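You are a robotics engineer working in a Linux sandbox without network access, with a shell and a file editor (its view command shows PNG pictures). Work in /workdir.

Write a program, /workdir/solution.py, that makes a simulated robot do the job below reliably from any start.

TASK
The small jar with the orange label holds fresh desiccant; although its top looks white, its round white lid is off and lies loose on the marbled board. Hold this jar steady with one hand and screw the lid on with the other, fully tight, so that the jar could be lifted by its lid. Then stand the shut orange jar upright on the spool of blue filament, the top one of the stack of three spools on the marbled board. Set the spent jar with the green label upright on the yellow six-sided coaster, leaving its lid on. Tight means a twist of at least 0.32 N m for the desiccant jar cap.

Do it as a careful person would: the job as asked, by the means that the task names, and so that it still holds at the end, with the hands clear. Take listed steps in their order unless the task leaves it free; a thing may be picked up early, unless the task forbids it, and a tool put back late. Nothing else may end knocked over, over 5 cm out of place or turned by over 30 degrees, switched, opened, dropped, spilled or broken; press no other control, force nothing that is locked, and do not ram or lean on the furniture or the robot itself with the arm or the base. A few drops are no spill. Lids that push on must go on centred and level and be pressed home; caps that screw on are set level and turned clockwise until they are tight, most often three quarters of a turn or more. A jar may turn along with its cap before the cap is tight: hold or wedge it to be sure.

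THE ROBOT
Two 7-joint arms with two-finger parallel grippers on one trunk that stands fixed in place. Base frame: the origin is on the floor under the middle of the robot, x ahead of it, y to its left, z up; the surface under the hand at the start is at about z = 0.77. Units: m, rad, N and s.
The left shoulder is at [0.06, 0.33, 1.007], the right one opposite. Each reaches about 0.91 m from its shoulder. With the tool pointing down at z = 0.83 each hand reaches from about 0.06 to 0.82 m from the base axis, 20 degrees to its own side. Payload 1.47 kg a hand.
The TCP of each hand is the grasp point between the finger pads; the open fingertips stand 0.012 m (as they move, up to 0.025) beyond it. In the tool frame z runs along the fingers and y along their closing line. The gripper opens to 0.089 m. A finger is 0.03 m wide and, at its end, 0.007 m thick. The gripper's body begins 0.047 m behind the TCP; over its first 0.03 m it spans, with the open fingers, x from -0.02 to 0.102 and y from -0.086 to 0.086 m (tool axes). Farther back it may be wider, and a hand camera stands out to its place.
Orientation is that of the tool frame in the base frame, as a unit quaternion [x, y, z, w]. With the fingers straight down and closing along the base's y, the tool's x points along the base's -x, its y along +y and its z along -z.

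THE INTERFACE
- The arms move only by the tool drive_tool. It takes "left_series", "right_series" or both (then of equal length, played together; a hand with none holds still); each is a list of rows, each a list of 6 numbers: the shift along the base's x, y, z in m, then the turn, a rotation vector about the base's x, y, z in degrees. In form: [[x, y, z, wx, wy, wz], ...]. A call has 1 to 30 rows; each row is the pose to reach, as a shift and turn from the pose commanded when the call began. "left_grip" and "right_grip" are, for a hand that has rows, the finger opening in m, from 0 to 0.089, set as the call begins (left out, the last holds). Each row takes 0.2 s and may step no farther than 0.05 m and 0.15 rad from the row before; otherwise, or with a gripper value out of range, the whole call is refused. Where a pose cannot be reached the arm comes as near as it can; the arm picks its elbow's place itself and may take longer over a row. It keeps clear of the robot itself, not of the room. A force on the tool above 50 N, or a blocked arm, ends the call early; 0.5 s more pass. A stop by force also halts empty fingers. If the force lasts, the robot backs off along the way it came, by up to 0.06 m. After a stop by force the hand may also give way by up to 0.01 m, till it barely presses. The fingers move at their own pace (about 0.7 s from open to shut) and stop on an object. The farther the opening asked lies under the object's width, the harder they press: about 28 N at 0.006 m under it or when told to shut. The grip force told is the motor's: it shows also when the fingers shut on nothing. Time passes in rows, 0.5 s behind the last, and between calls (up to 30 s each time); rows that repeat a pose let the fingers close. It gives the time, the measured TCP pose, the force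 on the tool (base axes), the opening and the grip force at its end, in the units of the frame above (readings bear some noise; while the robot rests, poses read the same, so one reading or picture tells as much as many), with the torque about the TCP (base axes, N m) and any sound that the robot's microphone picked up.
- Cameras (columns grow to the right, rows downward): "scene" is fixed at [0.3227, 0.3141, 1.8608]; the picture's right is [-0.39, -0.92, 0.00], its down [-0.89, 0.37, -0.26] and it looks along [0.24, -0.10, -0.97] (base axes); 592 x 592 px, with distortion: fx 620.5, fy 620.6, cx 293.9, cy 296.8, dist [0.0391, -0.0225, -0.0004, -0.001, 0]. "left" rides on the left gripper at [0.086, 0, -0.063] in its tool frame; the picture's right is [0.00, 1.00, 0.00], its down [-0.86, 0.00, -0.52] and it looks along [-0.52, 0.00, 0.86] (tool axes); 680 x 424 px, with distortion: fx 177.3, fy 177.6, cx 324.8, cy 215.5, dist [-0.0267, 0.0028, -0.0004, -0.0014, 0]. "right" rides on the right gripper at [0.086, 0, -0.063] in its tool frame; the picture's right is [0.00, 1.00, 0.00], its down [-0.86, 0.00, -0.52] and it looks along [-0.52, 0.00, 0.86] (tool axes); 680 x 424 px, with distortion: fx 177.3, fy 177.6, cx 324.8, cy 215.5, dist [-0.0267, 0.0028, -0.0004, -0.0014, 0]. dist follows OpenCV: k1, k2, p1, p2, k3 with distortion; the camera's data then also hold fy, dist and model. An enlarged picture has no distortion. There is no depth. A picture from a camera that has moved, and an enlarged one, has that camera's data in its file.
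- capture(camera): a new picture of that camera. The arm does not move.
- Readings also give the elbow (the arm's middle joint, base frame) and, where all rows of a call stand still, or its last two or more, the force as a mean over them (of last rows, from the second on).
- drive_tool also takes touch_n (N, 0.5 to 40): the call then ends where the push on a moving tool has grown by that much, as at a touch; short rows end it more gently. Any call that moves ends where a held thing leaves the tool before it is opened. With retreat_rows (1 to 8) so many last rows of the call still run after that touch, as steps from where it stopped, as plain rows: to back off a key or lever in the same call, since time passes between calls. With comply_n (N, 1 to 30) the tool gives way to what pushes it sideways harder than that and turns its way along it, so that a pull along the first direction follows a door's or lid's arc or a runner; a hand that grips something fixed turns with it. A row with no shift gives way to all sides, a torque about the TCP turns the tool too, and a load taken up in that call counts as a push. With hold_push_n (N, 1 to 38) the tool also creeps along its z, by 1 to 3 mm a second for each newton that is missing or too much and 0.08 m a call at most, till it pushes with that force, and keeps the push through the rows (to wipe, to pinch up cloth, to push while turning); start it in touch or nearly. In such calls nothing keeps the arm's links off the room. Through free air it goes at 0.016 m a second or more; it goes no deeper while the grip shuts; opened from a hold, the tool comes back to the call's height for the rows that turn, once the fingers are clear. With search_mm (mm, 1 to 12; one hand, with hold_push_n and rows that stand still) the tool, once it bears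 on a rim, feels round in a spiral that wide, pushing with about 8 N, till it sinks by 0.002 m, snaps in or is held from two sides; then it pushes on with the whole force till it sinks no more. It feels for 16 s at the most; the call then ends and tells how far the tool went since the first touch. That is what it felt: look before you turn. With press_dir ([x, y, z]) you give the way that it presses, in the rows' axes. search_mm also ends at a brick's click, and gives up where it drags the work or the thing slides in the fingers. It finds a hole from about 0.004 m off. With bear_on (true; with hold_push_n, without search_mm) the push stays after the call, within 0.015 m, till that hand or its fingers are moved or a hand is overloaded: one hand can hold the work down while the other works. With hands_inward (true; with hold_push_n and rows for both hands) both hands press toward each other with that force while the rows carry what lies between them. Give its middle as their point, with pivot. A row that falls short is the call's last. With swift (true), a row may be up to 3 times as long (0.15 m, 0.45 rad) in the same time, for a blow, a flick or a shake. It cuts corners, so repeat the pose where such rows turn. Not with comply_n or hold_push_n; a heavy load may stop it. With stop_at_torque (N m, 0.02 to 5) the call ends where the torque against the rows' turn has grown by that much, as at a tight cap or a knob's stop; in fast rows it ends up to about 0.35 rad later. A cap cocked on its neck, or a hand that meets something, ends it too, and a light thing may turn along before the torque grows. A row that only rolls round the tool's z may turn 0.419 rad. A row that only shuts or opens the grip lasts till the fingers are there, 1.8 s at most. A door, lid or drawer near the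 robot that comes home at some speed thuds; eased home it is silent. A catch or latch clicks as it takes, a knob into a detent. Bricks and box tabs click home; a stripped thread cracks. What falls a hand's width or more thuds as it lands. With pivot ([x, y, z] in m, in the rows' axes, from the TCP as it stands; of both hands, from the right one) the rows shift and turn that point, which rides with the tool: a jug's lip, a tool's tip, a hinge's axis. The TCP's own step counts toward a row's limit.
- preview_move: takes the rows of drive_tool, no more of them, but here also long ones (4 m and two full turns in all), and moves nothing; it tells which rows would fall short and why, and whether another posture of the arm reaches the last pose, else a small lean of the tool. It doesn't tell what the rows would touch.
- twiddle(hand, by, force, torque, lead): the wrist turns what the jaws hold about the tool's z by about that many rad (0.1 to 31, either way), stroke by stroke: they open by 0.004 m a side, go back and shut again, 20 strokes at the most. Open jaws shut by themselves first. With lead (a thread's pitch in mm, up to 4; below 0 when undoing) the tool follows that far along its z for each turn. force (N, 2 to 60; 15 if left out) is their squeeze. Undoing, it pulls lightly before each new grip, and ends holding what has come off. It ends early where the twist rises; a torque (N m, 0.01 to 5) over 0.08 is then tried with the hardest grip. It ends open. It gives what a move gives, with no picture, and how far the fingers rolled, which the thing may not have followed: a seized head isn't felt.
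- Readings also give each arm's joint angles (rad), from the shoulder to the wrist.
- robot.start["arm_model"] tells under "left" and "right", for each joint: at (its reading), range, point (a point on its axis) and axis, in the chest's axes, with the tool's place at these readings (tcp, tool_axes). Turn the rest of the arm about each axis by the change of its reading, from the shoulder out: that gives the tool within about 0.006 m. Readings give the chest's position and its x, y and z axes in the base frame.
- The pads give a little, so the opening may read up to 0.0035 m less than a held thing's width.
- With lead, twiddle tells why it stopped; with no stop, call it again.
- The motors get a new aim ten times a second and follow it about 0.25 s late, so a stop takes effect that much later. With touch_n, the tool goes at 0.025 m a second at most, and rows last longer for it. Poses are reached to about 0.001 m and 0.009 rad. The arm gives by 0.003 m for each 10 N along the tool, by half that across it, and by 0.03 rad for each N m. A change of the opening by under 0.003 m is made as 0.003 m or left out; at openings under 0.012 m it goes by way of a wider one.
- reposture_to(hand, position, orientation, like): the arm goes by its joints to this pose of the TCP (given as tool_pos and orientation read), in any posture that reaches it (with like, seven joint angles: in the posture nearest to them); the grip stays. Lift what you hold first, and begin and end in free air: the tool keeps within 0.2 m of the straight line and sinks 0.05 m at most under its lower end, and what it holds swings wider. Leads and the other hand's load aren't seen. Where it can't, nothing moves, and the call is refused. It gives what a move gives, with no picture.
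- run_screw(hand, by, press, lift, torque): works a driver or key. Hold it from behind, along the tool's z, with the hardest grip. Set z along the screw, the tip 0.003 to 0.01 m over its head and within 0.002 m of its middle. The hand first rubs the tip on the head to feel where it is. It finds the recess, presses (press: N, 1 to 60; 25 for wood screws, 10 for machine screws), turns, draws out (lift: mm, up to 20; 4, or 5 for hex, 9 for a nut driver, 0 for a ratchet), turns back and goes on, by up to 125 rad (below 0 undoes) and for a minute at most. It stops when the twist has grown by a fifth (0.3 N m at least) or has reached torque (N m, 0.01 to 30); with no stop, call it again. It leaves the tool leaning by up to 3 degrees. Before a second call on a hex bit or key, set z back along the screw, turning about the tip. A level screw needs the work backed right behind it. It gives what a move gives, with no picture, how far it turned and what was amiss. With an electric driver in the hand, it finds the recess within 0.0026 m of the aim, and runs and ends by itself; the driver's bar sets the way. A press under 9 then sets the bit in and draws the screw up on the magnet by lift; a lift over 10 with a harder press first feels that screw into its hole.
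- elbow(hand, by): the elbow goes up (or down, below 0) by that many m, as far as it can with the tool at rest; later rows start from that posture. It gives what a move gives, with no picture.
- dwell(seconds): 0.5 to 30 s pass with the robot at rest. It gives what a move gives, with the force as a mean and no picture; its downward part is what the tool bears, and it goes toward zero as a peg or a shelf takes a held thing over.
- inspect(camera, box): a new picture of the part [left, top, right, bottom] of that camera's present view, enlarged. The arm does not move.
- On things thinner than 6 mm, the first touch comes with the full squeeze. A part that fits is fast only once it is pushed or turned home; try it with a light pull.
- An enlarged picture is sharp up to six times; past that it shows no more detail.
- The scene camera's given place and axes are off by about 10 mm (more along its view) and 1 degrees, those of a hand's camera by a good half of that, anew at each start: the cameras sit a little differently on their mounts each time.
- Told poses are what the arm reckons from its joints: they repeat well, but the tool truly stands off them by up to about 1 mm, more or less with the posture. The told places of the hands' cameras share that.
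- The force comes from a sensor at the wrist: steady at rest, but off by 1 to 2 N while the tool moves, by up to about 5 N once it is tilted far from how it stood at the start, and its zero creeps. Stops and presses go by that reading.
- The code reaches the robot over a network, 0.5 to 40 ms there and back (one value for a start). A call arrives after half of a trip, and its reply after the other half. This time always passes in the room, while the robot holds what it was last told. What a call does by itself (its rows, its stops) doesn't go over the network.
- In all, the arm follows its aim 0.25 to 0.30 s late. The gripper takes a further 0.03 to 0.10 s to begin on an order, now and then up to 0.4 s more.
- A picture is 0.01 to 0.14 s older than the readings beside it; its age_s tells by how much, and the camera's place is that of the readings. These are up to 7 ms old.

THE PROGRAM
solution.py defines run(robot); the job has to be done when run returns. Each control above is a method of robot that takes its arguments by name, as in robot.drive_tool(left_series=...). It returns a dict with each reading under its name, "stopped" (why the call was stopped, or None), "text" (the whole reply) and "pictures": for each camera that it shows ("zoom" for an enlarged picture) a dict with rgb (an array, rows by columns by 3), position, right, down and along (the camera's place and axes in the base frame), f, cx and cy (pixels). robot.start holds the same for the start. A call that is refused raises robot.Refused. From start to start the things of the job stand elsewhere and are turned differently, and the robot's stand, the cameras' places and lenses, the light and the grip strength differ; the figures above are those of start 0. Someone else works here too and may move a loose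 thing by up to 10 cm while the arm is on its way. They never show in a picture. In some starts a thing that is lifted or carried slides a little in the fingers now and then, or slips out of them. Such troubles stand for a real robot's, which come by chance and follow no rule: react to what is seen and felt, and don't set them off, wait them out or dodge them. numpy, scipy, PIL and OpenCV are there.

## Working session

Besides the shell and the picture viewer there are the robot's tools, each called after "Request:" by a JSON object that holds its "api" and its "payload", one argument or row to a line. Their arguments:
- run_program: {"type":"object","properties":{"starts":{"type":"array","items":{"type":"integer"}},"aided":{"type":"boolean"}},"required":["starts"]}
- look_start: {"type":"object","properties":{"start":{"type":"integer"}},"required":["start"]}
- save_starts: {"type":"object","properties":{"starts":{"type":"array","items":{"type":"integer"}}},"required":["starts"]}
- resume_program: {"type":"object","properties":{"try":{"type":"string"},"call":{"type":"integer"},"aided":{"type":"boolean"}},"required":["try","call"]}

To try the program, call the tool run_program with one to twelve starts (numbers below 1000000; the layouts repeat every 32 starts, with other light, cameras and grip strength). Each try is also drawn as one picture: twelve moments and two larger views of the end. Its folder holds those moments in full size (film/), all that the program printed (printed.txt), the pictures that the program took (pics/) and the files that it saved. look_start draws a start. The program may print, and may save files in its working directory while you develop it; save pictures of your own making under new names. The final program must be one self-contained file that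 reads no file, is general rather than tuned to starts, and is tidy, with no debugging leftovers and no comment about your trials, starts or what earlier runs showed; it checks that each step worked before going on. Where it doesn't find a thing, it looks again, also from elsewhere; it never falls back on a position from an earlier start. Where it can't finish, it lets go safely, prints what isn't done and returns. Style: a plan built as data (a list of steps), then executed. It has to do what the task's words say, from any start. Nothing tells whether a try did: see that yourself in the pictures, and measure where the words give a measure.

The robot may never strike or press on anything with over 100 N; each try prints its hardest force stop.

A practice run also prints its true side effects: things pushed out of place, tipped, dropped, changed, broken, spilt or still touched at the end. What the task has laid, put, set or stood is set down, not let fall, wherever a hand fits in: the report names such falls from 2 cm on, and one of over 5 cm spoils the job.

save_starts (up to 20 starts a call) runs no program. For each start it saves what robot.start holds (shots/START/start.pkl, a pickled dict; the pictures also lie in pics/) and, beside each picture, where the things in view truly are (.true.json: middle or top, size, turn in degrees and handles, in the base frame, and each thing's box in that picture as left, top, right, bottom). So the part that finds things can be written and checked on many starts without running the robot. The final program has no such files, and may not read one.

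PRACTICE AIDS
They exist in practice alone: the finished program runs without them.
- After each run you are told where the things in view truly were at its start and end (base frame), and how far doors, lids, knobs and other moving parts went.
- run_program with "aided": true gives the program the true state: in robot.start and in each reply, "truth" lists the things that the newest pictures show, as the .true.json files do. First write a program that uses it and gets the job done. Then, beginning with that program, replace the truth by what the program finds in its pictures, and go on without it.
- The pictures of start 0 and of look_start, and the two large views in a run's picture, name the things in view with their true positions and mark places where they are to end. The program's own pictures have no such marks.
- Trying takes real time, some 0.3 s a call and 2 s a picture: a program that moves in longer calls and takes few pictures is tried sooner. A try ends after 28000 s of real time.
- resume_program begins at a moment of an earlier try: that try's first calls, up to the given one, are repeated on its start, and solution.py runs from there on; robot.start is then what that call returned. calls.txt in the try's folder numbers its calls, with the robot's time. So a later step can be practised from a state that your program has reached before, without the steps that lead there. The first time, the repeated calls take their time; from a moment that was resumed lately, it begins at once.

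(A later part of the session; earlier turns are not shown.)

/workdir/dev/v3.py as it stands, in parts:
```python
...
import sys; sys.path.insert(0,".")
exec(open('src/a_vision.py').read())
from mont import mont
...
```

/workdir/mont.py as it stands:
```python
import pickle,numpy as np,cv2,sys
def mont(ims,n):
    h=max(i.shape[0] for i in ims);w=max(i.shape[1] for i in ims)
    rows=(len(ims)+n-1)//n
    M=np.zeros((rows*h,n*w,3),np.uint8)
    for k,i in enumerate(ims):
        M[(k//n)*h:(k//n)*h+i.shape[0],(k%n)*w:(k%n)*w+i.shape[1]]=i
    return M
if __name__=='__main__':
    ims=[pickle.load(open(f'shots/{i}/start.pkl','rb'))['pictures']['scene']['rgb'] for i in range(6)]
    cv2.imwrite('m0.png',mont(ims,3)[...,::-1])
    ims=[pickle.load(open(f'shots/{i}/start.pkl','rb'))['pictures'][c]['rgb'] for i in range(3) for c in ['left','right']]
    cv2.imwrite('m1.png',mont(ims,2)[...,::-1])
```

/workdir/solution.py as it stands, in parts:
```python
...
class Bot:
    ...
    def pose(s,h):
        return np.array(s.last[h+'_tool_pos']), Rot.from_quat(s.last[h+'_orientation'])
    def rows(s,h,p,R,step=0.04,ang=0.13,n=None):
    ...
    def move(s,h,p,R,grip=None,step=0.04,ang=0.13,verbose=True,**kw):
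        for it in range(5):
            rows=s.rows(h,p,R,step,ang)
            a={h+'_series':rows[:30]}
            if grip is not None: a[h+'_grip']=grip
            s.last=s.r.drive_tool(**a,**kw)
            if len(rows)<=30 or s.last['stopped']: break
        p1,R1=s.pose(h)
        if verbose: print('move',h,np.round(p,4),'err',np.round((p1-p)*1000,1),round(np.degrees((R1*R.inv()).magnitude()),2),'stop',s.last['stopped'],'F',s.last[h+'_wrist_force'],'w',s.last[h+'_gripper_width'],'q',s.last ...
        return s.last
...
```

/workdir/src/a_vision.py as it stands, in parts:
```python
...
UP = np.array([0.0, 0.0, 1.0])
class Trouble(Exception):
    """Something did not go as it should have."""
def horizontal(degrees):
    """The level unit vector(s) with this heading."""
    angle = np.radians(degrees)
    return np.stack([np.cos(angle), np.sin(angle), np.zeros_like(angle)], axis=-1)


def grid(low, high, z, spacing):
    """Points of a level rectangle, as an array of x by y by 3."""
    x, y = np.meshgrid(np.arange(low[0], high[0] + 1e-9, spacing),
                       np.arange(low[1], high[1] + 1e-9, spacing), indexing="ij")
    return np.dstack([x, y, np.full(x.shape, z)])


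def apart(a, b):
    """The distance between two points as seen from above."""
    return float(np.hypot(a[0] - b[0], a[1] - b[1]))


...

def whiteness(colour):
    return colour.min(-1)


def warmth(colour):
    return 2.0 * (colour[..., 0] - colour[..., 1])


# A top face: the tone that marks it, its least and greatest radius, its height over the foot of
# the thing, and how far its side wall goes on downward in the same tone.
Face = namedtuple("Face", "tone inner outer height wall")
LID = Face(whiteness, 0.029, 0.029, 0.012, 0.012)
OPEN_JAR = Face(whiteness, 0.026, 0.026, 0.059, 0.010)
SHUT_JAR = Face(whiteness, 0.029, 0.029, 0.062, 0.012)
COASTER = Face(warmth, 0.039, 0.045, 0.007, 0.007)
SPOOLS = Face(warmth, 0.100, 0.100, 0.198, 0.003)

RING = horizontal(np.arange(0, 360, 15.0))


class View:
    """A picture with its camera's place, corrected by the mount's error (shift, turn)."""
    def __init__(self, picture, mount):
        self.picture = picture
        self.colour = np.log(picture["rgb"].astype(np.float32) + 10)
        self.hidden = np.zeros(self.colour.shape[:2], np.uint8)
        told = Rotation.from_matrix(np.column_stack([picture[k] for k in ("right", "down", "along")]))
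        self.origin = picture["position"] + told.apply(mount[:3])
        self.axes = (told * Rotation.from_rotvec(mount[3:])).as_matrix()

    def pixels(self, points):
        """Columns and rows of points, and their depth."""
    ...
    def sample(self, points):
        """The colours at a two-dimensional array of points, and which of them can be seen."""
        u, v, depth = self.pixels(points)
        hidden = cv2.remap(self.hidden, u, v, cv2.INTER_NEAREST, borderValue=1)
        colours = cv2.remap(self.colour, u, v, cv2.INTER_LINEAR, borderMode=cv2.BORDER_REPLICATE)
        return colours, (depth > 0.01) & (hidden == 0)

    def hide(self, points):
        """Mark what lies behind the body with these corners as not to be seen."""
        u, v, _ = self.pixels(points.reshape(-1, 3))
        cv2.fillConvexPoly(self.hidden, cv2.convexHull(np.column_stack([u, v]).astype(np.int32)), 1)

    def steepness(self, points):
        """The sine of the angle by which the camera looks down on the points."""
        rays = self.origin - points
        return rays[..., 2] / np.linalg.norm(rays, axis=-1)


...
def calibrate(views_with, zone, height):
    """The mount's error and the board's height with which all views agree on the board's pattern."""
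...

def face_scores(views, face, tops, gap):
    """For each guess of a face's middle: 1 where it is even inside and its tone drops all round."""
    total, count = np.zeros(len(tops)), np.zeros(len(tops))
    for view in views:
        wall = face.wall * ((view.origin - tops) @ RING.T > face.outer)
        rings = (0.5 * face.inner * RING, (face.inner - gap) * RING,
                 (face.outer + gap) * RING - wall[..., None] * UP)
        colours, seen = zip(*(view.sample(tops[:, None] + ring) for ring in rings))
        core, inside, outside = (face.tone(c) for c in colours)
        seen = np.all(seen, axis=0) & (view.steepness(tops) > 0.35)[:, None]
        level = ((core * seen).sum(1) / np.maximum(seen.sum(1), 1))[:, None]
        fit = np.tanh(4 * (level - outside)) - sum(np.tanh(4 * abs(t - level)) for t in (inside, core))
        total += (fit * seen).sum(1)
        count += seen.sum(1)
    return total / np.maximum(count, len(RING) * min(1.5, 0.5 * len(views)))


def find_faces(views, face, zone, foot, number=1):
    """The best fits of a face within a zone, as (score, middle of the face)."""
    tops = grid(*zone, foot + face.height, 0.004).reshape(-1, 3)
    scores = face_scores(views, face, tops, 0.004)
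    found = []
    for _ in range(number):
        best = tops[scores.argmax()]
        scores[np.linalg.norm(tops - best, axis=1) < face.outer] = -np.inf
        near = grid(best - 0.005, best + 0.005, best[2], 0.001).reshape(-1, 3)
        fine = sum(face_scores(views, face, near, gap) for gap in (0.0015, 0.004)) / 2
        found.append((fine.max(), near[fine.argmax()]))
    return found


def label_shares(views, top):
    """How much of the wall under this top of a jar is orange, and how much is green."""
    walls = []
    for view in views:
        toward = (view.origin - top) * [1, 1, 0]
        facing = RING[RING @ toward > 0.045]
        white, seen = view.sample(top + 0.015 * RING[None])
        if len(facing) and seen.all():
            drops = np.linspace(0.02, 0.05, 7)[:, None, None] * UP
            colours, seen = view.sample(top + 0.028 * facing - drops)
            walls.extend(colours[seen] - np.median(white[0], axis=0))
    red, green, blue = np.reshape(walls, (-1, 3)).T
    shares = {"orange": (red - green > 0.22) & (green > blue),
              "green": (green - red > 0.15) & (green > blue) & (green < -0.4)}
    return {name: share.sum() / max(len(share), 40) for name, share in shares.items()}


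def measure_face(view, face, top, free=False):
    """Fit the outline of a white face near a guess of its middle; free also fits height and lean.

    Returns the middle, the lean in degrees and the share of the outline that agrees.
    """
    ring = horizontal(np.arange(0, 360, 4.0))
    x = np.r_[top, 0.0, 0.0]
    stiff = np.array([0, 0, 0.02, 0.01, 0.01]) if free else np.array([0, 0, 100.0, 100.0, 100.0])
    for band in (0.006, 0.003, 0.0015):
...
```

View /workdir/m0.png

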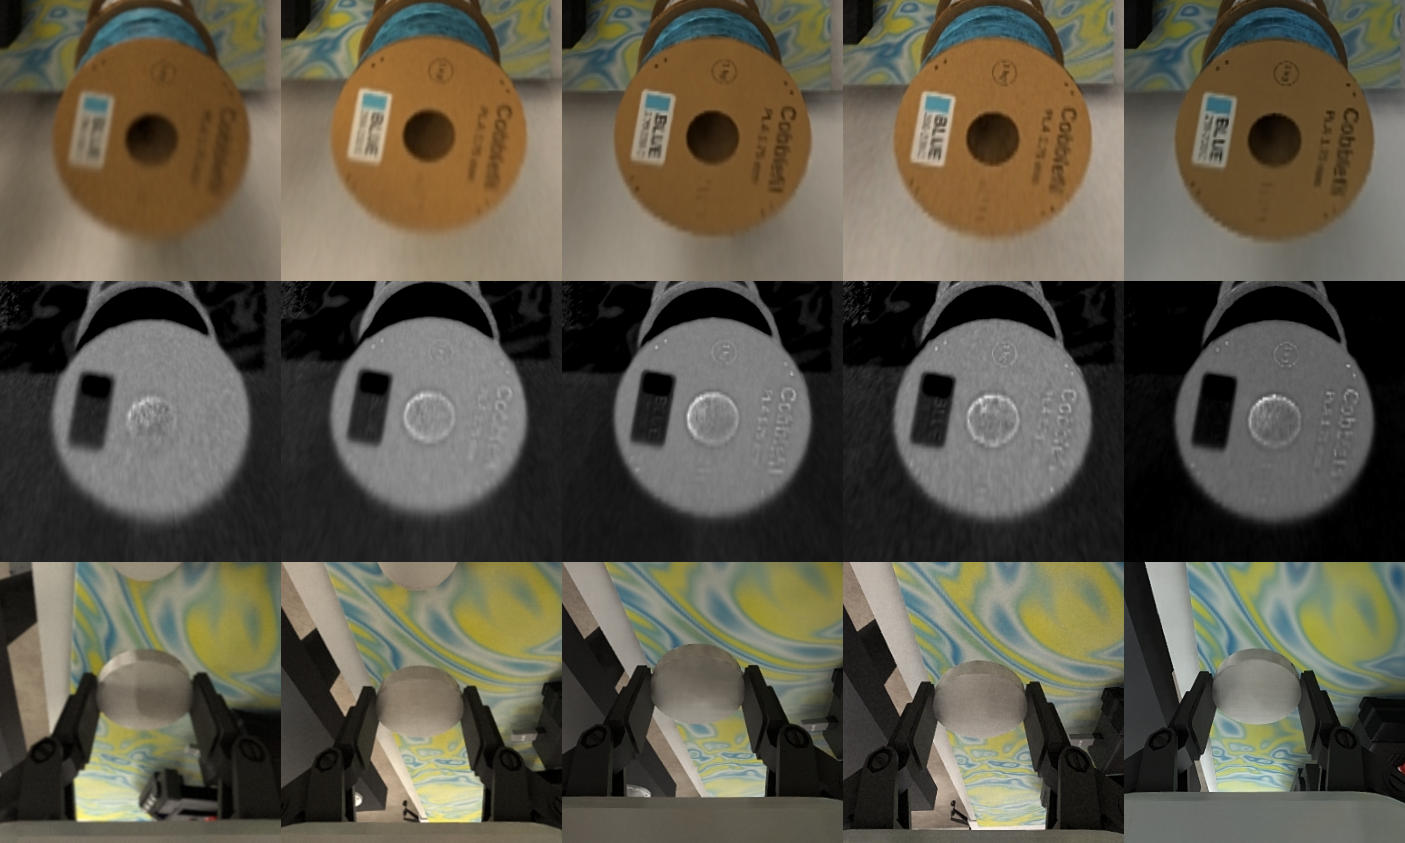

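```bash
cd /workdir && python3 - <<'E'
import re
s=open('src/a_vision.py').read()
s=s.replace("level = ((core * seen).sum(1)","level = ((inside * seen).sum(1)")
open('src/a_vision.py','w').write(s)
E
cat > dev/v4.py <<'E'
import pickle,time
exec(open('src/a_vision.py').read())
np.set_printoptions(precision=2,suppress=True,linewidth=200)
CAL=pickle.load(open('dev/cal.pkl','rb'))
DD={s:pickle.load(open(f'runs/010_start{s}/data.pkl','rb')) for s in CAL}
ZONE=((0.25,0.1),(0.65,0.65))
for a in (0,0.3,0.5,0.7,1.0):
    tone=lambda c:c.min(-1)-a*c.max(-1)
    sv=[];fa=[];hv=[];gr=[];off=[];er=[]
    for s,D in DD.items():
        m,z=CAL[s]; T=D[4]['truth']; views=[View(D[i]['pic'],m) for i in range(4)]
        for k,f in (('lid',LID),('orange',OPEN_JAR),('green',SHUT_JAR)):
            f=f._replace(tone=tone)
            r=find_faces(views,f,ZONE,z,3)
            sv.append(max([sc for sc,c in r if apart(c,T[k]['centre'])<0.005]+[0]))
            fa.append(max([sc for sc,c in r if min(apart(c,T[j]['centre']) for j in ('lid','orange','green'))>0.02]+[0]))
            for d in D:
                if d['tag'] in (k+'hover',k+'grip'):
                    c=np.array(d['truth'][k]['centre']); v=[View(d['pic'],m)]
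                    sc,p=find_faces(v,f,(c-0.008,c+0.008),z)[0]
                    (hv if 'hover' in d['tag'] else gr).append(sc); er.append(apart(p,c)*1000)
                    off.append(max(find_faces(v,f,(c+o-0.008,c+o+0.008),z)[0][0] for o in 0.03*RING[::4]))
    print(a,'survey',np.sort(sv)[:3],np.median(sv).round(2),'false',np.sort(fa)[-2:],'hover',np.sort(hv)[:3],'grip',np.sort(gr)[:3],'off',np.sort(off)[-2:],'err',np.sort(er)[-3:])
for s,D in DD.items():
    m,z=CAL[s]
    for i in (5,6):
        r=find_faces([View(D[i]['pic'],m)],SPOOLS,((0.6,0.1),(1.0,0.7)),z,2); print('spool',[(round(float(sc),2),c[:2]) for sc,c in r],end=' ')
    print()
E
python3 dev/v4.py
```

```text
0 survey [0.29 0.45 0.52] 0.7 false [0.07 0.07] hover [0.21 0.35 0.36] grip [-0.72 -0.65 -0.5 ] off [0. 0.] err [ 3.    3.16 11.  ]
0.3 survey [0.3  0.45 0.51] 0.68 false [0.07 0.08] hover [0.23 0.36 0.38] grip [-0.46 -0.44 -0.29] off [0. 0.] err [ 3.    4.12 11.  ]
0.5 survey [0.29 0.4  0.5 ] 0.62 false [0.07 0.08] hover [0.22 0.35 0.37] grip [-0.29 -0.28 -0.11] off [0. 0.] err [ 2.24  3.   11.  ]
0.7 survey [0.26 0.29 0.37] 0.49 false [0.07 0.1 ] hover [0.2  0.33 0.33] grip [-0.16 -0.1   0.09] off [0. 0.] err [ 3.    4.12 11.  ]
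1.0 survey [0.   0.   0.07] 0.23 false [0.11 0.15] hover [-0.08  0.01  0.13] grip [-0.13 -0.09 -0.04] off [0.09 0.13] err [ 8.94 10.3  17.69]
spool [(0.18, array([0.82, 0.38])), (0.05, array([0.61, 0.59]))] spool [(0.65, array([0.82, 0.38])), (0.02, array([0.87, 0.24]))] 
spool [(-0.1, array([0.81, 0.38])), (0.02, array([0.62, 0.6 ]))] spool [(0.44, array([0.82, 0.38])), (-0.04, array([0.83, 0.22]))] 
spool [(0.33, array([0.82, 0.38])), (0.04, array([0.61, 0.6 ]))] spool [(0.63, array([0.82, 0.38])), (0.04, array([0.8 , 0.17]))] 
spool [(0.26, array([0.81, 0.38])), (-0.0, array([0.64, 0.6 ]))] spool [(0.59, array([0.82, 0.38])), (0.1, array([0.86, 0.24]))] 
spool [(0.32, array([0.76, 0.43])), (0.0, array([0.78, 0.1 ]))] spool [(0.61, array([0.77, 0.43])), (0.08, array([0.84, 0.37]))] 
```

```bash
cd /workdir && python3 - <<'E'
s=open('src/a_vision.py').read()
a=s.index('def face_scores'); b=s.index('def find_faces')
s=s[:a]+'''def face_scores(views, face, tops, gap):
    """For each guess of a face's middle: 1 where it is of one hue and its tone drops all round."""
    total, count = np.zeros(len(tops)), np.zeros(len(tops))
    for view in views:
        wall = face.wall * ((view.origin - tops) @ RING.T > face.outer)
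        rings = (0.4 * face.inner * RING, (face.inner - gap) * RING,
                 (face.outer + gap) * RING - wall[..., None] * UP)
        (core, inside, outside), seen = zip(*(view.sample(tops[:, None] + ring) for ring in rings))
        seen = np.all(seen, axis=0) & (view.steepness(tops) > 0.35)[:, None]
        hues = np.diff([core, inside], axis=-1)
        usual = (hues[0] * seen[..., None]).sum(1) / np.maximum(seen.sum(1), 1)[:, None]
        uneven = np.tanh(((hues - usual[:, None]) ** 2).sum(-1).max(0) / UNEVEN ** 2)
        fit = np.tanh(GAIN * (face.tone(inside) - face.tone(outside))) * (1 - uneven) - PEN * uneven
        total += (fit * seen).sum(1)
        count += seen.sum(1)
    return total / np.maximum(count, len(RING) * min(1.5, 0.5 * len(views)))


'''+s[b:]
open('src/a_vision.py','w').write(s)
t=open('dev/v4.py').read()
t=t.replace("for a in (0,0.3,0.5,0.7,1.0):","for a,GAIN,UNEVEN,PEN in ((0.3,5,0.2,0.5),(0.5,6,0.2,0.5),(0.7,8,0.2,0.5),(0.5,6,0.3,1),(0.7,8,0.3,1)):")
open('dev/v4.py','w').write(t)
E
python3 dev/v4.py
```

```text
0.3 survey [0.56 0.75 0.75] 0.86 false [0.31 0.31] hover [0.45 0.49 0.63] grip [0.36 0.44 0.49] off [0.34 0.42] err [3.16 4.24 6.32]
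0.5 survey [0.52 0.7  0.72] 0.82 false [0.3  0.32] hover [0.41 0.45 0.58] grip [0.34 0.4  0.53] off [0.34 0.38] err [3.16 4.24 6.32]
0.7 survey [0.45 0.62 0.65] 0.75 false [0.32 0.36] hover [0.32 0.4  0.48] grip [0.31 0.33 0.56] off [0.34 0.35] err [3.   3.16 4.24]
0.5 survey [0.53 0.71 0.72] 0.83 false [0.31 0.32] hover [0.41 0.45 0.58] grip [0.34 0.41 0.55] off [0.37 0.4 ] err [3.16 4.24 6.32]
0.7 survey [0.46 0.63 0.65] 0.76 false [0.32 0.33] hover [0.32 0.4  0.48] grip [0.31 0.35 0.56] off [0.37 0.39] err [3.   3.16 5.  ]
spool [(0.35, array([0.82, 0.38])), (0.25, array([0.64, 0.15]))] spool [(0.99, array([0.82, 0.38])), (0.22, array([0.86, 0.24]))] 
spool [(0.24, array([0.63, 0.16])), (0.3, array([0.62, 0.6 ]))] spool [(0.83, array([0.82, 0.38])), (0.2, array([0.86, 0.26]))] 
spool [(0.63, array([0.82, 0.38])), (0.25, array([0.64, 0.15]))] spool [(0.99, array([0.82, 0.38])), (0.13, array([0.87, 0.24]))] 
spool [(0.58, array([0.81, 0.38])), (0.2, array([0.62, 0.14]))] spool [(0.97, array([0.82, 0.38])), (0.15, array([0.86, 0.24]))] 
spool [(0.64, array([0.76, 0.43])), (0.21, array([0.6 , 0.21]))] spool [(0.96, array([0.77, 0.43])), (0.23, array([0.82, 0.31]))] 
```

```bash
cd /workdir && python3 - <<'E'
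s=open('src/a_vision.py').read()
a=s.index('def face_scores'); b=s.index('def find_faces')
s=s[:a]+'''def face_scores(views, face, tops, gap):
    """For each guess of a face's middle: 1 where it is of one hue and its tone drops all round."""
    total, count = np.zeros(len(tops)), np.zeros(len(tops))
    for view in views:
        wall = face.wall * ((view.origin - tops) @ RING.T > face.outer)
        rings = (0.35 * face.inner * RING, 0.72 * face.inner * RING, (face.inner - gap) * RING,
                 (face.outer + gap) * RING - wall[..., None] * UP)
        (*within, inside, outside), seen = zip(*(view.sample(tops[:, None] + ring) for ring in rings))
        seen = np.all(seen, axis=0) & (view.steepness(tops) > 0.35)[:, None]
        share = seen / np.maximum(seen.sum(1, keepdims=True), 1)
        hues = np.diff(within, axis=-1)
        usual = (hues[0] * share[..., None]).sum(1, keepdims=True)
        even = (np.exp(-((hues - usual) ** 2).sum(-1).max(0) / UNEVEN ** 2) * share).sum(1)
        total += even ** PEN * (np.tanh(GAIN * (face.tone(inside) - face.tone(outside))) * seen).sum(1)
        count += seen.sum(1)
    return total / np.maximum(count, len(RING) * min(1.5, 0.5 * len(views)))


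'''+s[b:]
s=s.replace('np.log(picture["rgb"].astype(np.float32) + 10)','np.log(cv2.GaussianBlur(picture["rgb"].astype(np.float32), (0, 0), 0.7) + 10)')
open('src/a_vision.py','w').write(s)
t=open('dev/v4.py').read()
t=t.replace("((0.3,5,0.2,0.5),(0.5,6,0.2,0.5),(0.7,8,0.2,0.5),(0.5,6,0.3,1),(0.7,8,0.3,1))","((0.3,6,0.1,1),(0.3,6,0.15,2),(0.5,8,0.15,2),(0.3,4,0.15,2),(0.3,6,0.2,3))")
open('dev/v4.py','w').write(t)
E
python3 dev/v4.py
```

```text
0.3 survey [0.58 0.77 0.78] 0.9 false [0.38 0.39] hover [0.48 0.49 0.66] grip [0.39 0.48 0.51] off [0.4  0.41] err [4.   6.   7.07]
0.3 survey [0.58 0.77 0.78] 0.9 false [0.37 0.39] hover [0.48 0.49 0.67] grip [0.39 0.48 0.51] off [0.37 0.38] err [4.   6.   7.07]
0.5 survey [0.55 0.75 0.77] 0.89 false [0.38 0.39] hover [0.4  0.45 0.61] grip [0.39 0.48 0.56] off [0.39 0.39] err [5.   6.   7.07]
0.3 survey [0.53 0.69 0.71] 0.82 false [0.31 0.34] hover [0.43 0.47 0.59] grip [0.35 0.42 0.49] off [0.32 0.33] err [4.24 5.1  7.07]
0.3 survey [0.58 0.77 0.78] 0.91 false [0.39 0.39] hover [0.48 0.49 0.67] grip [0.4  0.49 0.52] off [0.38 0.4 ] err [4.   6.   7.07]
spool [(0.44, array([0.82, 0.38])), (0.26, array([0.64, 0.59]))] spool [(0.45, array([0.82, 0.38])), (0.27, array([0.84, 0.21]))] 
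spool [(0.45, array([0.81, 0.38])), (0.28, array([0.64, 0.13]))] spool [(0.4, array([0.82, 0.38])), (0.25, array([0.81, 0.2 ]))] 
spool [(0.47, array([0.82, 0.38])), (0.22, array([0.63, 0.59]))] spool [(0.37, array([0.82, 0.38])), (0.32, array([0.84, 0.21]))] 
spool [(0.46, array([0.82, 0.38])), (0.27, array([0.65, 0.12]))] spool [(0.42, array([0.82, 0.38])), (0.24, array([0.84, 0.21]))] 
spool [(0.47, array([0.76, 0.43])), (0.21, array([0.6 , 0.63]))] spool [(0.41, array([0.77, 0.43])), (0.27, array([0.79, 0.26]))] 
```

```bash
cd /workdir && cat > dev/v5.py <<'E'
import pickle,time,sys
sys.path.insert(0,'.')
exec(open('src/a_vision.py').read())
from mont import mont
from PIL import Image
CAL=pickle.load(open('dev/cal.pkl','rb'))
DD={s:pickle.load(open(f'runs/010_start{s}/data.pkl','rb')) for s in CAL}
a,GAIN,UNEVEN,PEN=0.3,6,0.15,2
tone=lambda c:c.min(-1)-a*c.max(-1)
good=[];bad=[]
def crop(v,p,sc,txt):
    col,seen=v.sample(grid(p-0.06,p+0.06,p[2],0.0005)); im=(np.exp(col)-10).clip(0,255).astype(np.uint8).copy()
    cv2.circle(im,(120,120),56,(255,0,0),1); cv2.putText(im,'%s %.2f'%(txt,sc),(2,14),0,0.5,(255,255,255),1); return im
for s,D in DD.items():
    m,z=CAL[s]
    for k,f in (('lid',LID),('orange',OPEN_JAR),('green',SHUT_JAR)):
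        f=f._replace(tone=tone)
        for d in D:
            if d['tag'] in (k+'hover',k+'grip'):
                c=np.array(d['truth'][k]['centre']); v=[View(d['pic'],m)]
                sc,p=find_faces(v,f,(c-0.008,c+0.008),z)[0]; good.append((sc,crop(v[0],p,sc,'%d%s'%(s,d['tag']))))
                sc,p=max((find_faces(v,f,(c+o-0.008,c+o+0.008),z)[0] for o in 0.03*RING[::4]),key=lambda r:r[0]); bad.append((-sc,crop(v[0],p,sc,'%d%s'%(s,d['tag']))))
good.sort(key=lambda g:g[0]); bad.sort(key=lambda g:g[0])
Image.fromarray(mont([g[1] for g in good[:6]+bad[:6]],6)).save('m0.png')
E
python3 dev/v5.py
```

```text
(no output)
```

View /workdir/m0.png

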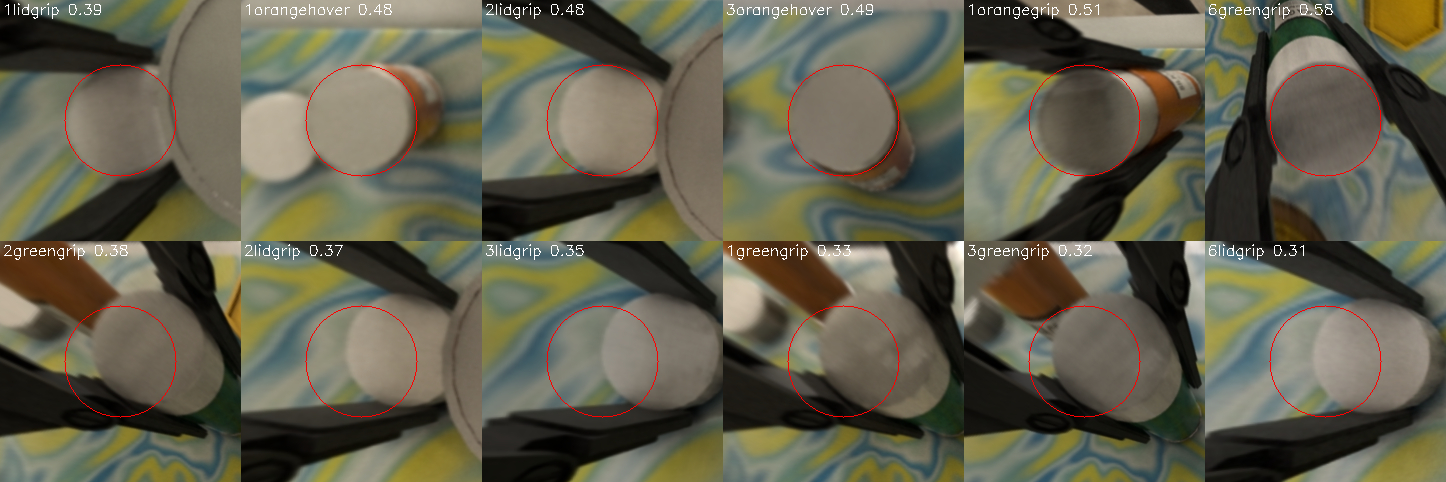

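```bash
cd /workdir && python3 - <<'E'
s=open('src/a_vision.py').read()
a=s.index('def whiteness'); b=s.index('RING = ')
s=s[:a]+'''def whiteness(colour):
    return 6 * colour.min(-1) - 2 * colour.max(-1)


def warmth(colour):
    return 10 * (colour[..., 0] - colour[..., 1])


# A top face: the tone that marks it, its least and greatest radius, its height over the foot of
# the thing, how far its side wall goes on downward in that tone, and where it is of one hue.
Face = namedtuple("Face", "tone inner outer height wall plain")
LID = Face(whiteness, 0.029, 0.029, 0.012, 0.012, (0.35, 0.72))
OPEN_JAR = Face(whiteness, 0.026, 0.026, 0.059, 0.010, (0.35, 0.72))
SHUT_JAR = LID._replace(height=0.062)
SEATED_JAR = LID._replace(height=0.065)
PERCHED_JAR = LID._replace(height=0.071)
COASTER = Face(warmth, 0.039, 0.045, 0.007, 0.007, (0.88,))
SPOOLS = Face(warmth, 0.099, 0.101, 0.198, 0.003, (0.9,))

'''+s[b:]
a=s.index('def face_scores'); b=s.index('def find_faces')
s=s[:a]+'''def face_scores(views, face, tops, gap):
    """For each guess of a face's middle: 1 where it is of one hue and its tone drops all round."""
    total, count = np.zeros(len(tops)), np.zeros(len(tops))
    for view in views:
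        wall = face.wall * ((view.origin - tops) @ RING.T > face.outer)
        rings = [part * face.inner * RING for part in face.plain]
        rings += [(face.inner - gap) * RING, (face.outer + gap) * RING - wall[..., None] * UP]
        (*plain, inside, outside), seen = zip(*(view.sample(tops[:, None] + ring) for ring in rings))
        seen = np.all(seen, axis=0) & (view.steepness(tops) > 0.35)[:, None]
        share = seen / np.maximum(seen.sum(1, keepdims=True), 1)
        hues = np.diff(plain, axis=-1)
        usual = (hues[0] * share[..., None]).sum(1, keepdims=True)
        even = (np.exp(-((hues - usual) ** 2).sum(-1).max(0) / 0.15 ** 2) * share).sum(1)
        total += even ** 2 * (np.tanh(face.tone(inside) - face.tone(outside)) * seen).sum(1)
        count += seen.sum(1)
    return total / np.maximum(count, len(RING) * min(1.5, 0.4 * len(views)))


'''+s[b:]
a=s.index('def find_faces'); b=s.index('def label_shares')
s=s[:a]+'''def find_faces(views, face, guesses, number=1):
    """The best fits of a face among guesses of its middle, as (score, middle)."""
    scores = face_scores(views, face, guesses, 0.004)
    found = []
    for _ in range(number):
        best = guesses[scores.argmax()]
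        scores[np.linalg.norm(guesses - best, axis=1) < face.outer] = -np.inf
        near = square(best, 0.005, 0.001)
        fine = sum(face_scores(views, face, near, gap) for gap in (0.0015, 0.004)) / 2
        found.append((fine.max(), near[fine.argmax()]))
    return found


'''+s[b:]
s=s.replace('''def apart(a, b):''','''def square(middle, half, spacing):
    """A list of points that fill a level square."""
    return grid(middle - half, middle + half, middle[2], spacing).reshape(-1, 3)


def apart(a, b):''')
a=s.index('def measure_face')
s=s[:a]+'''def measure_disc(view, face, top):
    """Fit the outline of a white face seen from straight above.

    Returns its middle, with the height that its apparent size gives, and the share of the outline
    that agrees.
    """
    ring = horizontal(np.arange(0, 360, 3.0))
    circle = np.array([top[0], top[1], face.outer])
    for band in (0.006, 0.003, 0.0015):
        radii = circle[2] + np.arange(-band, band, 0.0001)
        points = [circle[0], circle[1], top[2]] + radii[:, None] * ring[:, None]
        colours = cv2.GaussianBlur(view.sample(points)[0], (0, 1), 3)
        change = np.linalg.norm(np.gradient(colours, axis=1), axis=-1)
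        edge = points[np.arange(len(ring)), change.argmax(1), :2]
        fit = least_squares(lambda c: np.linalg.norm(edge - c[:2], axis=1) - c[2], circle,
                            loss="cauchy", f_scale=band / 8, x_scale=0.001, gtol=None)
        circle = fit.x
    middle = view.origin + ([circle[0], circle[1], top[2]] - view.origin) * face.outer / circle[2]
    return middle, np.mean(abs(fit.fun) < 0.0005)
'''
open('src/a_vision.py','w').write(s)
E
cat > src/b_scene.py <<'E'


# ---------------------------------------------------------------------------------------------
# Where things are, and how much room there is between them.

TABLE_HEIGHT = 0.78                            # first guess of the board's height
ZONE = ((0.20, 0.00), (0.76, 0.74))            # what the left hand reaches from above
FAR_ZONE = ((0.50, 0.10), (1.00, 0.74))        # what it reaches leaning forward
WHOLE_ZONE = ((0.16, -0.30), (0.90, 0.80))
SURE = 0.4                                     # the least score of a face that counts as found


class Thing:
    """A thing that stands at a place: x, y and the height of its foot over the board."""

    def __init__(self, face, place):
        self.face, self.place = face, np.array(place, float)

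    def top(self, board):
        return self.place + (board + self.face.height) * UP

    def corners(self, board):
        rim = self.top(board) + (self.face.outer + 0.001) * RING
        return np.array([rim, rim - self.face.height * UP])


class Scene:
    """What the pictures have shown: the board, what is fixed on it, and the things of the job."""

    def __init__(self, views, board):
        self.board, self.things = board, {}
        area = grid(*WHOLE_ZONE, board, 0.004)
        votes = np.zeros((3, *area.shape[:2]))
        for view in views:
            colours, seen = view.sample(area)
            seen &= view.steepness(area) > 0.35
            red, green, blue = np.moveaxis(colours, -1, 0)
            marbled = (blue - red > 0.3) | ((green - blue > 0.4) & (red - green < 0.15))
            dark = colours.max(-1) < np.median(colours.max(-1)[seen & marbled]) - 0.8
            votes += seen * np.array([seen, marbled & ~dark, dark])
        marbled, dark = (((vote > 0.5 * votes[0]) & (votes[0] > 0)).astype(np.uint8) for vote in votes[1:])
        joined = cv2.morphologyEx(marbled, cv2.MORPH_CLOSE, np.ones((7, 7)))
        _, labels, stats, _ = cv2.connectedComponentsWithStats(joined)
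        cells = np.argwhere(labels == 1 + stats[1:, cv2.CC_STAT_AREA].argmax())
        inside = cv2.fillConvexPoly(np.zeros_like(dark), cv2.convexHull(cells[:, ::-1].astype(np.int32)), 1)
        self.area = area
        self.margins = 0.004 * cv2.distanceTransform(inside, cv2.DIST_L2, 5)
        fixed = area[::3, ::3][cv2.morphologyEx(dark & inside, cv2.MORPH_OPEN, np.ones((3, 3)))[::3, ::3] > 0]
        self.fixed = np.array([[x, y, 0.008, 0.15] for x, y, _ in fixed]).reshape(-1, 4)

    def margin(self, places):
        """How far places lie inside the board's edge."""
        cells = np.round((places[..., :2] - self.area[0, 0, :2]) / 0.004).astype(int)
        cells = np.clip(cells, 0, np.array(self.margins.shape) - 1)
        return self.margins[cells[..., 0], cells[..., 1]]

    def search(self, views, face, guesses, foot=0.0, number=1):
        """The things that fit a face best at these places, as (score, thing)."""
        lift = (self.board + face.height) * UP
        found = find_faces(views, face, guesses * [1, 1, 0] + lift + foot * UP, number)
        return [(score, Thing(face, top - lift)) for score, top in found]

    def survey(self, views):
        """Find all things anew."""
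        on_board = grid(*ZONE, 0, 0.004).reshape(-1, 3)
        on_board = on_board[self.margin(on_board) > 0.005]
        self.things = {}
        self.keep("spool", self.search(views, SPOOLS, grid(*FAR_ZONE, 0, 0.005).reshape(-1, 3)))
        jars = [found for face in (OPEN_JAR, SHUT_JAR, PERCHED_JAR)
                for found in self.search(views, face, on_board, number=2)]
        if "spool" in self.things:
            on_spool = square(self.things["spool"].place, SPOOLS.outer, 0.004)
            jars += self.search(views, SHUT_JAR, on_spool, SPOOLS.height)
        labels = [label_shares(views, jar.top(self.board)) for _, jar in jars]
        for name in ("orange", "green"):
            self.keep(name, [(score + min(0.1, shares[name]), jar) for (score, jar), shares in zip(jars, labels)
                             if shares[name] > max(0.03, sum(shares.values()) / 2)])
        for view, name in itertools.product(views, {"orange", "green"} & set(self.things)):
            view.hide(self.things[name].corners(self.board))
        self.keep("coaster", self.search(views, COASTER, on_board))
        self.keep("lid", self.search(views, LID, on_board))

    def keep(self, name, found):
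        """Take the best of the finds as that thing, if it is good enough."""
        score, thing = max(found, key=lambda find: find[0], default=(0, None))
        if score >= SURE:
            self.things[name] = thing

    def __getitem__(self, name):
        if name not in self.things:
            raise Trouble(f"{NAMES[name]} is not to be seen")
        return self.things[name]

    def posts(self, without=()):
        """What stands in the way, as upright cylinders: x, y, radius, height."""
        loose = [[*thing.place[:2], thing.face.outer, thing.place[2] + thing.face.height]
                 for name, thing in self.things.items() if name not in without]
        return np.vstack([self.fixed, np.reshape(loose, (-1, 4))])


NAMES = {"orange": "the orange jar", "green": "the green jar", "lid": "the lid",
         "coaster": "the coaster", "spool": "the spool"}


def room(parts, posts):
    """The least gap between parts (x, y, height of the underside, radius) and posts."""
    beside = np.linalg.norm(parts[:, None, :2] - posts[:, :2], axis=-1) - parts[:, 3:] - posts[:, 2]
    return np.maximum(beside, parts[:, 2:3] - posts[:, 3]).min(initial=1.0)
E
cat > src/c_arm.py <<'E'


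# ---------------------------------------------------------------------------------------------
# The hands.  A pose is a place (x, y, height over the board), a heading and a lean toward that
# heading, both in degrees; the fingers always close along a level line.

Pose = namedtuple("Pose", "place heading lean")


def blend(a, b, part):
    """The pose that lies this part of the way from a to b."""
    return Pose(*(x + part * (y - x) for x, y in zip(a, b)))


def shifted(pose, by):
    return pose._replace(place=pose.place + by)


class Hand:
    """One arm with its gripper; roll 0 keeps the camera behind the lean, roll 180 on top of it."""

    def __init__(self, rig, side, roll, least_heading):
        self.rig, self.side, self.roll, self.least_heading = rig, side, roll, least_heading

    def read(self, name):
        return np.array(self.rig.reading[f"{self.side}_{name}"])

    @property
    def width(self):
        return float(self.read("gripper_width"))

    @property
    def place(self):
        return self.read("tool_pos") - self.rig.floor * UP

    @property
    def rotation(self):
        return Rotation.from_quat(self.read("orientation"))

    @property
    def pose(self):
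        _, across, along = (self.rotation * Rotation.from_euler("z", -self.roll, degrees=True)).as_matrix().T
        heading = (np.degrees(np.arctan2(-across[0], across[1])) - self.least_heading) % 360 + self.least_heading
        return Pose(self.place, heading, np.degrees(np.arctan2(along @ horizontal(heading), -along[2])))

    def attitude(self, pose):
        return Rotation.from_euler("ZYZ", [pose.heading, 180 - pose.lean, self.roll], degrees=True)

    def parts(self, pose, opening):
        """The hand as short upright cylinders: x, y, height of the underside, radius."""
        balls = [(0, 0, -0.085, 0.04), (0.05, 0, -0.068, 0.02), (0.086, 0, -0.063, 0.016)]
        balls += [(0, 0, z, 0.055) for z in (-0.14, -0.2, -0.26)]
        for side in (-1, 1):
            balls += [(x, side * (opening / 2 + out), z, radius) for x, out, z, radius in (
                (-0.008, 0.003, 0.012, 0.008), (0.008, 0.003, 0.012, 0.008),
                (0, 0.01, -0.015, 0.016), (0, 0.022, -0.052, 0.02))]
        balls = np.array(balls)
        middles = pose.place + self.attitude(pose).apply(balls[:, :3])
        return np.column_stack([middles - balls[:, 3:] * UP, balls[:, 3]])

    def screens(self):
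        """The corners of the fingers and of the gripper's body, which block the camera's view."""
        half = self.width / 2
        bodies = [[(0, y, z) for y in (-0.09, 0.09) for z in (-0.04, -0.06)]]
        for side in (-1, 1):
            bodies.append([(x, side * (half + out), z) for x in (-0.016, 0.016)
                           for out, z in ((0, 0.022), (0.008, 0.022), (0, -0.047), (0.045, -0.047))])
        return [self.read("tool_pos") + self.rotation.apply(body) for body in bodies]

    def rows(self, poses):
        place, back = self.place, self.rotation.inv()
        return [[*(pose.place - place), *np.degrees((self.attitude(pose) * back).as_rotvec())] for pose in poses]

    def drive(self, rows, opening=None, **options):
        """Play rows; True if they ended at the touch or twist that the options wait for."""
        options[f"{self.side}_series"] = [[float(value) for value in row] for row in rows]
        if opening is not None:
            options[f"{self.side}_grip"] = float(opening)
        self.rig.reading = self.rig.robot.drive_tool(**options)
        stop = self.rig.reading["stopped"]
        if stop and "as much as was asked" not in stop:
            raise Trouble(stop)
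        return bool(stop)

    def go(self, pose, step=0.04, opening=None, **options):
        """Move straight to a pose; True if a touch that the options wait for ended the move."""
        start = self.pose
        turn = np.hypot(pose.heading - start.heading, pose.lean - start.lean)
        count = int(max(np.linalg.norm(pose.place - start.place) / step, turn / 7)) + 1
        if count > 28:
            return any(self.go(part, step, opening, **options) for part in (blend(start, pose, 0.5), pose))
        way = [blend(start, pose, (k + 1) / count) for k in range(count)]
        if self.drive(self.rows(way + [pose]), opening, **options):
            return True
        if np.linalg.norm(self.place - pose.place) > 0.006 or (self.rotation * self.attitude(pose).inv()).magnitude() > 0.05:
            raise Trouble(f"the {self.side} hand did not get where it was sent")
        return False

    def feel(self, pose):
        """Move gently toward a pose; True if something was touched on the way."""
        return self.go(pose, 0.004, touch_n=3)

    def creep(self, pose):
        """Move gently to a pose that is meant to be free."""
        if self.go(pose, 0.005, touch_n=5):
            raise Trouble(f"the {self.side} hand met something")

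    def grip(self, opening):
        self.drive([[0] * 6], opening)

    def reaches(self, *poses):
        """Whether the arm can go through these poses from where it is."""
        way = [blend(a, b, part) for a, b in zip((self.pose, *poses), poses) for part in (1 / 3, 2 / 3, 1)]
        rows = [[float(value) for value in row] for row in self.rows(way)]
        return "every row is in reach" in self.rig.robot.preview_move(**{f"{self.side}_series": rows})["text"]

    def reposture(self, pose, joints):
        self.rig.reading = self.rig.robot.reposture_to(
            hand=self.side, position=(pose.place + self.rig.floor * UP).tolist(),
            orientation=self.attitude(pose).as_quat().tolist(), like=joints)
        if self.rig.reading["stopped"]:
            raise Trouble(self.rig.reading["stopped"])


class Rig:
    """The robot: its latest readings, its hands and the left hand's camera."""

    def __init__(self, robot):
        self.robot, self.reading = robot, robot.start
        self.floor = TABLE_HEIGHT
        self.mount = np.zeros(6)
        self.left = Hand(self, "left", 0, -320)
        self.right = Hand(self, "right", 180, -180)

    def view(self, picture, screens):
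        view = View(picture, self.mount)
        for corners in screens:
            view.hide(corners)
        return view

    def snap(self, around=None):
        """A picture from the left hand, enlarged around some points if given, and what screens it."""
        picture = self.robot.capture(camera="left")["pictures"]["left"]
        if around is not None:
            u, v, _ = View(picture, self.mount).pixels(around.reshape(-1, 3))
            height, width = picture["rgb"].shape[:2]
            box = np.clip([u.min(), v.min(), u.max(), v.max()], 0, [width, height] * 2).astype(int)
            if min(box[2:] - box[:2]) > 20:
                picture = self.robot.inspect(camera="left", box=box.tolist())["pictures"]["zoom"]
        return picture, self.left.screens()
E
cat > src/d_job.py <<'E'


# ---------------------------------------------------------------------------------------------
# The job.

def at(x, y, height, heading, lean=0.0):
    return Pose(np.array([x, y, height], float), float(heading), float(lean))


LEFT_REST = at(0.42, 0.42, 0.38, -20)
LEFT_JOINTS = [-0.55, -0.3, 0.3, 1.8, 0.1, 1.6, 2.55]
RIGHT_REST = at(0.32, -0.03, 0.22, 90, 70)
RIGHT_JOINTS = [0.6, -0.5, 0.0, 2.8, 1.7, 0.8, -2.2]
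FAR_LOOKOUT = at(0.60, 0.40, 0.39, -15, 20)
LOOKOUTS = [at(0.46, 0.42, 0.27, -20), at(0.40, 0.44, 0.25, -170),
            at(0.43, 0.22, 0.24, -90), at(0.42, 0.28, 0.22, -90, 25)]
MORE_LOOKOUTS = [at(0.44, 0.22, 0.20, -30), at(0.52, 0.34, 0.24, -30), at(0.52, 0.55, 0.24, -20),
                 at(0.38, 0.52, 0.20, -90)]

WORK_ZONE = ((0.35, 0.25), (0.47, 0.37))   # where both arms can take their working postures
HOLD_HEADINGS = (90, 82, 98)
HOLD_LEAN, SCREW_LEAN, REACH_LEAN = 70, 25, 30
STROKE = 70                                # degrees that the lid is turned in one grip
PITCH = 0.003                              # how far the lid sinks in one turn
TIGHT, AIM = 0.40, 0.55                    # N m: the least twist that is accepted, and the one sought

HOVER = 0.105                              # height of the TCP at which the fingers clear the jars
JAR_GRIP = 0.035                           # height of the TCP over the foot of a held jar
LID_GRIP = 0.023                           # the same for the lid
FINGERTIP = 0.018                          # how far the open fingers reach beyond the TCP
OPEN, AJAR, SHUT = 0.08, 0.072, 0.04       # finger openings
HELD = (0.051, 0.061)                      # finger openings on a jar or lid

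Load = namedtuple("Load", "name depth origin")


class Job:
    """What is known, and the moves that the steps are made of."""

    def __init__(self, robot):
        self.rig = Rig(robot)
        self.left, self.right = self.rig.left, self.rig.right
        self.scene = None
        self.load = None
        self.surveyed = self.seated = self.tight = self.holding = self.checked = False

    # Looking ---------------------------------------------------------------------------------

    def survey(self):
        """Look over the board from several sides; the first time, calibrate on its pattern too."""
        if self.scene is None:
            self.right.reposture(RIGHT_REST, RIGHT_JOINTS)
            self.left.reposture(LEFT_REST, LEFT_JOINTS)
        self.left.go(self.left.pose._replace(place=self.left.place * [1, 1, 0] + max(self.left.place[2], 0.25) * UP),
                     opening=0.089)
        self.left.go(FAR_LOOKOUT)
        far = grid(*FAR_ZONE, self.rig.floor + SPOOLS.height, 0.05)
        shots = [self.rig.snap(far)]
        for lookouts in (LOOKOUTS, MORE_LOOKOUTS):
            for pose in lookouts:
                self.left.go(pose)
                shots.append(self.rig.snap())
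            if self.scene is None:
                self.rig.mount, self.rig.floor = calibrate(
                    lambda mount: [View(picture, mount) for picture, _ in shots[1:]], ZONE, TABLE_HEIGHT)
                self.scene = Scene([self.rig.view(*shot) for shot in shots[1:]], self.rig.floor)
            self.scene.survey([self.rig.view(*shot) for shot in shots])
            things = self.scene.things
            if len(things) == 5 or set(NAMES) - set(things) == {"lid"} and things["orange"].face != OPEN_JAR:
                break
        self.surveyed, self.seated = True, self.tight

    def look(self, name, enlarged=False):
        """A view of a thing from where the left hand is, without what the hand holds."""
        top = self.scene[name].top(self.scene.board)
        view = self.rig.view(*self.rig.snap(top + 1.6 * self.scene[name].face.outer * RING if enlarged else None))
        if self.load:
            held = Thing(self.scene[self.load.name].face, self.left.place - self.load.depth * UP)
            view.hide(held.corners(self.scene.board))
        return view

    def sight(self, name):
        """Look at a thing again; True if it stands where it was thought to, else note its new place."""
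        thing, view = self.scene[name], self.look(name)
        for half, needed in ((0.008, SURE), (0.12, SURE + 0.15)):
            (score, found), = self.scene.search([view], thing.face, square(thing.place, half, 0.004), thing.place[2])
            if score >= needed:
                if apart(found.place, thing.place) < 0.0035:
                    return True
                self.scene.things[name] = found
                return False
        raise Trouble(f"{NAMES[name]} is no longer where it was")

    def measure(self, name, heading):
        """With the camera straight over a white top, set its place exactly; returns its height."""
        for _ in range(3):
            thing = self.scene[name]
            self.travel(self.over(thing.place, heading), AJAR)
            top, agreeing = measure_disc(self.look(name, True), thing.face, thing.top(self.scene.board))
            if agreeing > 0.6 and apart(top, thing.place) < 0.008:
                thing.place[:2] = top[:2]
                return top[2] - self.scene.board - thing.place[2]
            self.sight(name)
        raise Trouble(f"the outline of {NAMES[name]} is not clear")

    @staticmethod
    def over(place, heading):
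        """The pose in which the camera is straight over a place."""
        return Pose(place * [1, 1, 0] + 0.086 * horizontal(heading) + (HOVER + 0.005) * UP, heading, 0.0)

    # Finding room ----------------------------------------------------------------------------

    def room_for(self, poses, opening, without=(), hand=None, load=None):
        """The least gap that a hand, with its load, leaves to the things around it in these poses."""
        parts = [(hand or self.left).parts(pose, opening) for pose in poses]
        if load:
            parts += [[[*(pose.place - load.depth * UP), SHUT_JAR.outer]] for pose in poses]
        return room(np.vstack(parts), self.scene.posts(without))

    def best_heading(self, poses_for, opening, without, headings=range(-30, -215, -10), liked=-70):
        """The heading whose poses leave the most room and are in reach."""
        def merit(heading):
            return min(self.room_for(poses_for(heading), opening, without), 0.02) - 2e-5 * abs(heading - liked)

        for heading in sorted(headings, key=merit, reverse=True)[:8]:
            if merit(heading) > -0.003 and self.left.reaches(*poses_for(heading)):
                return float(heading)
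        raise Trouble("there is no room for the hand")

    def travel(self, goal, opening=OPEN):
        """Go to a pose by the lowest way that keeps clear of everything."""
        start, load = self.left.pose, self.load
        without = (load.name,) if load else ()

        def gap(poses):
            return self.room_for(poses, self.left.width if load else opening, without, load=load)

        def lifted(pose, height):
            return shifted(pose, max(0, height - pose.place[2]) * UP)

        def ways():
            yield [goal]
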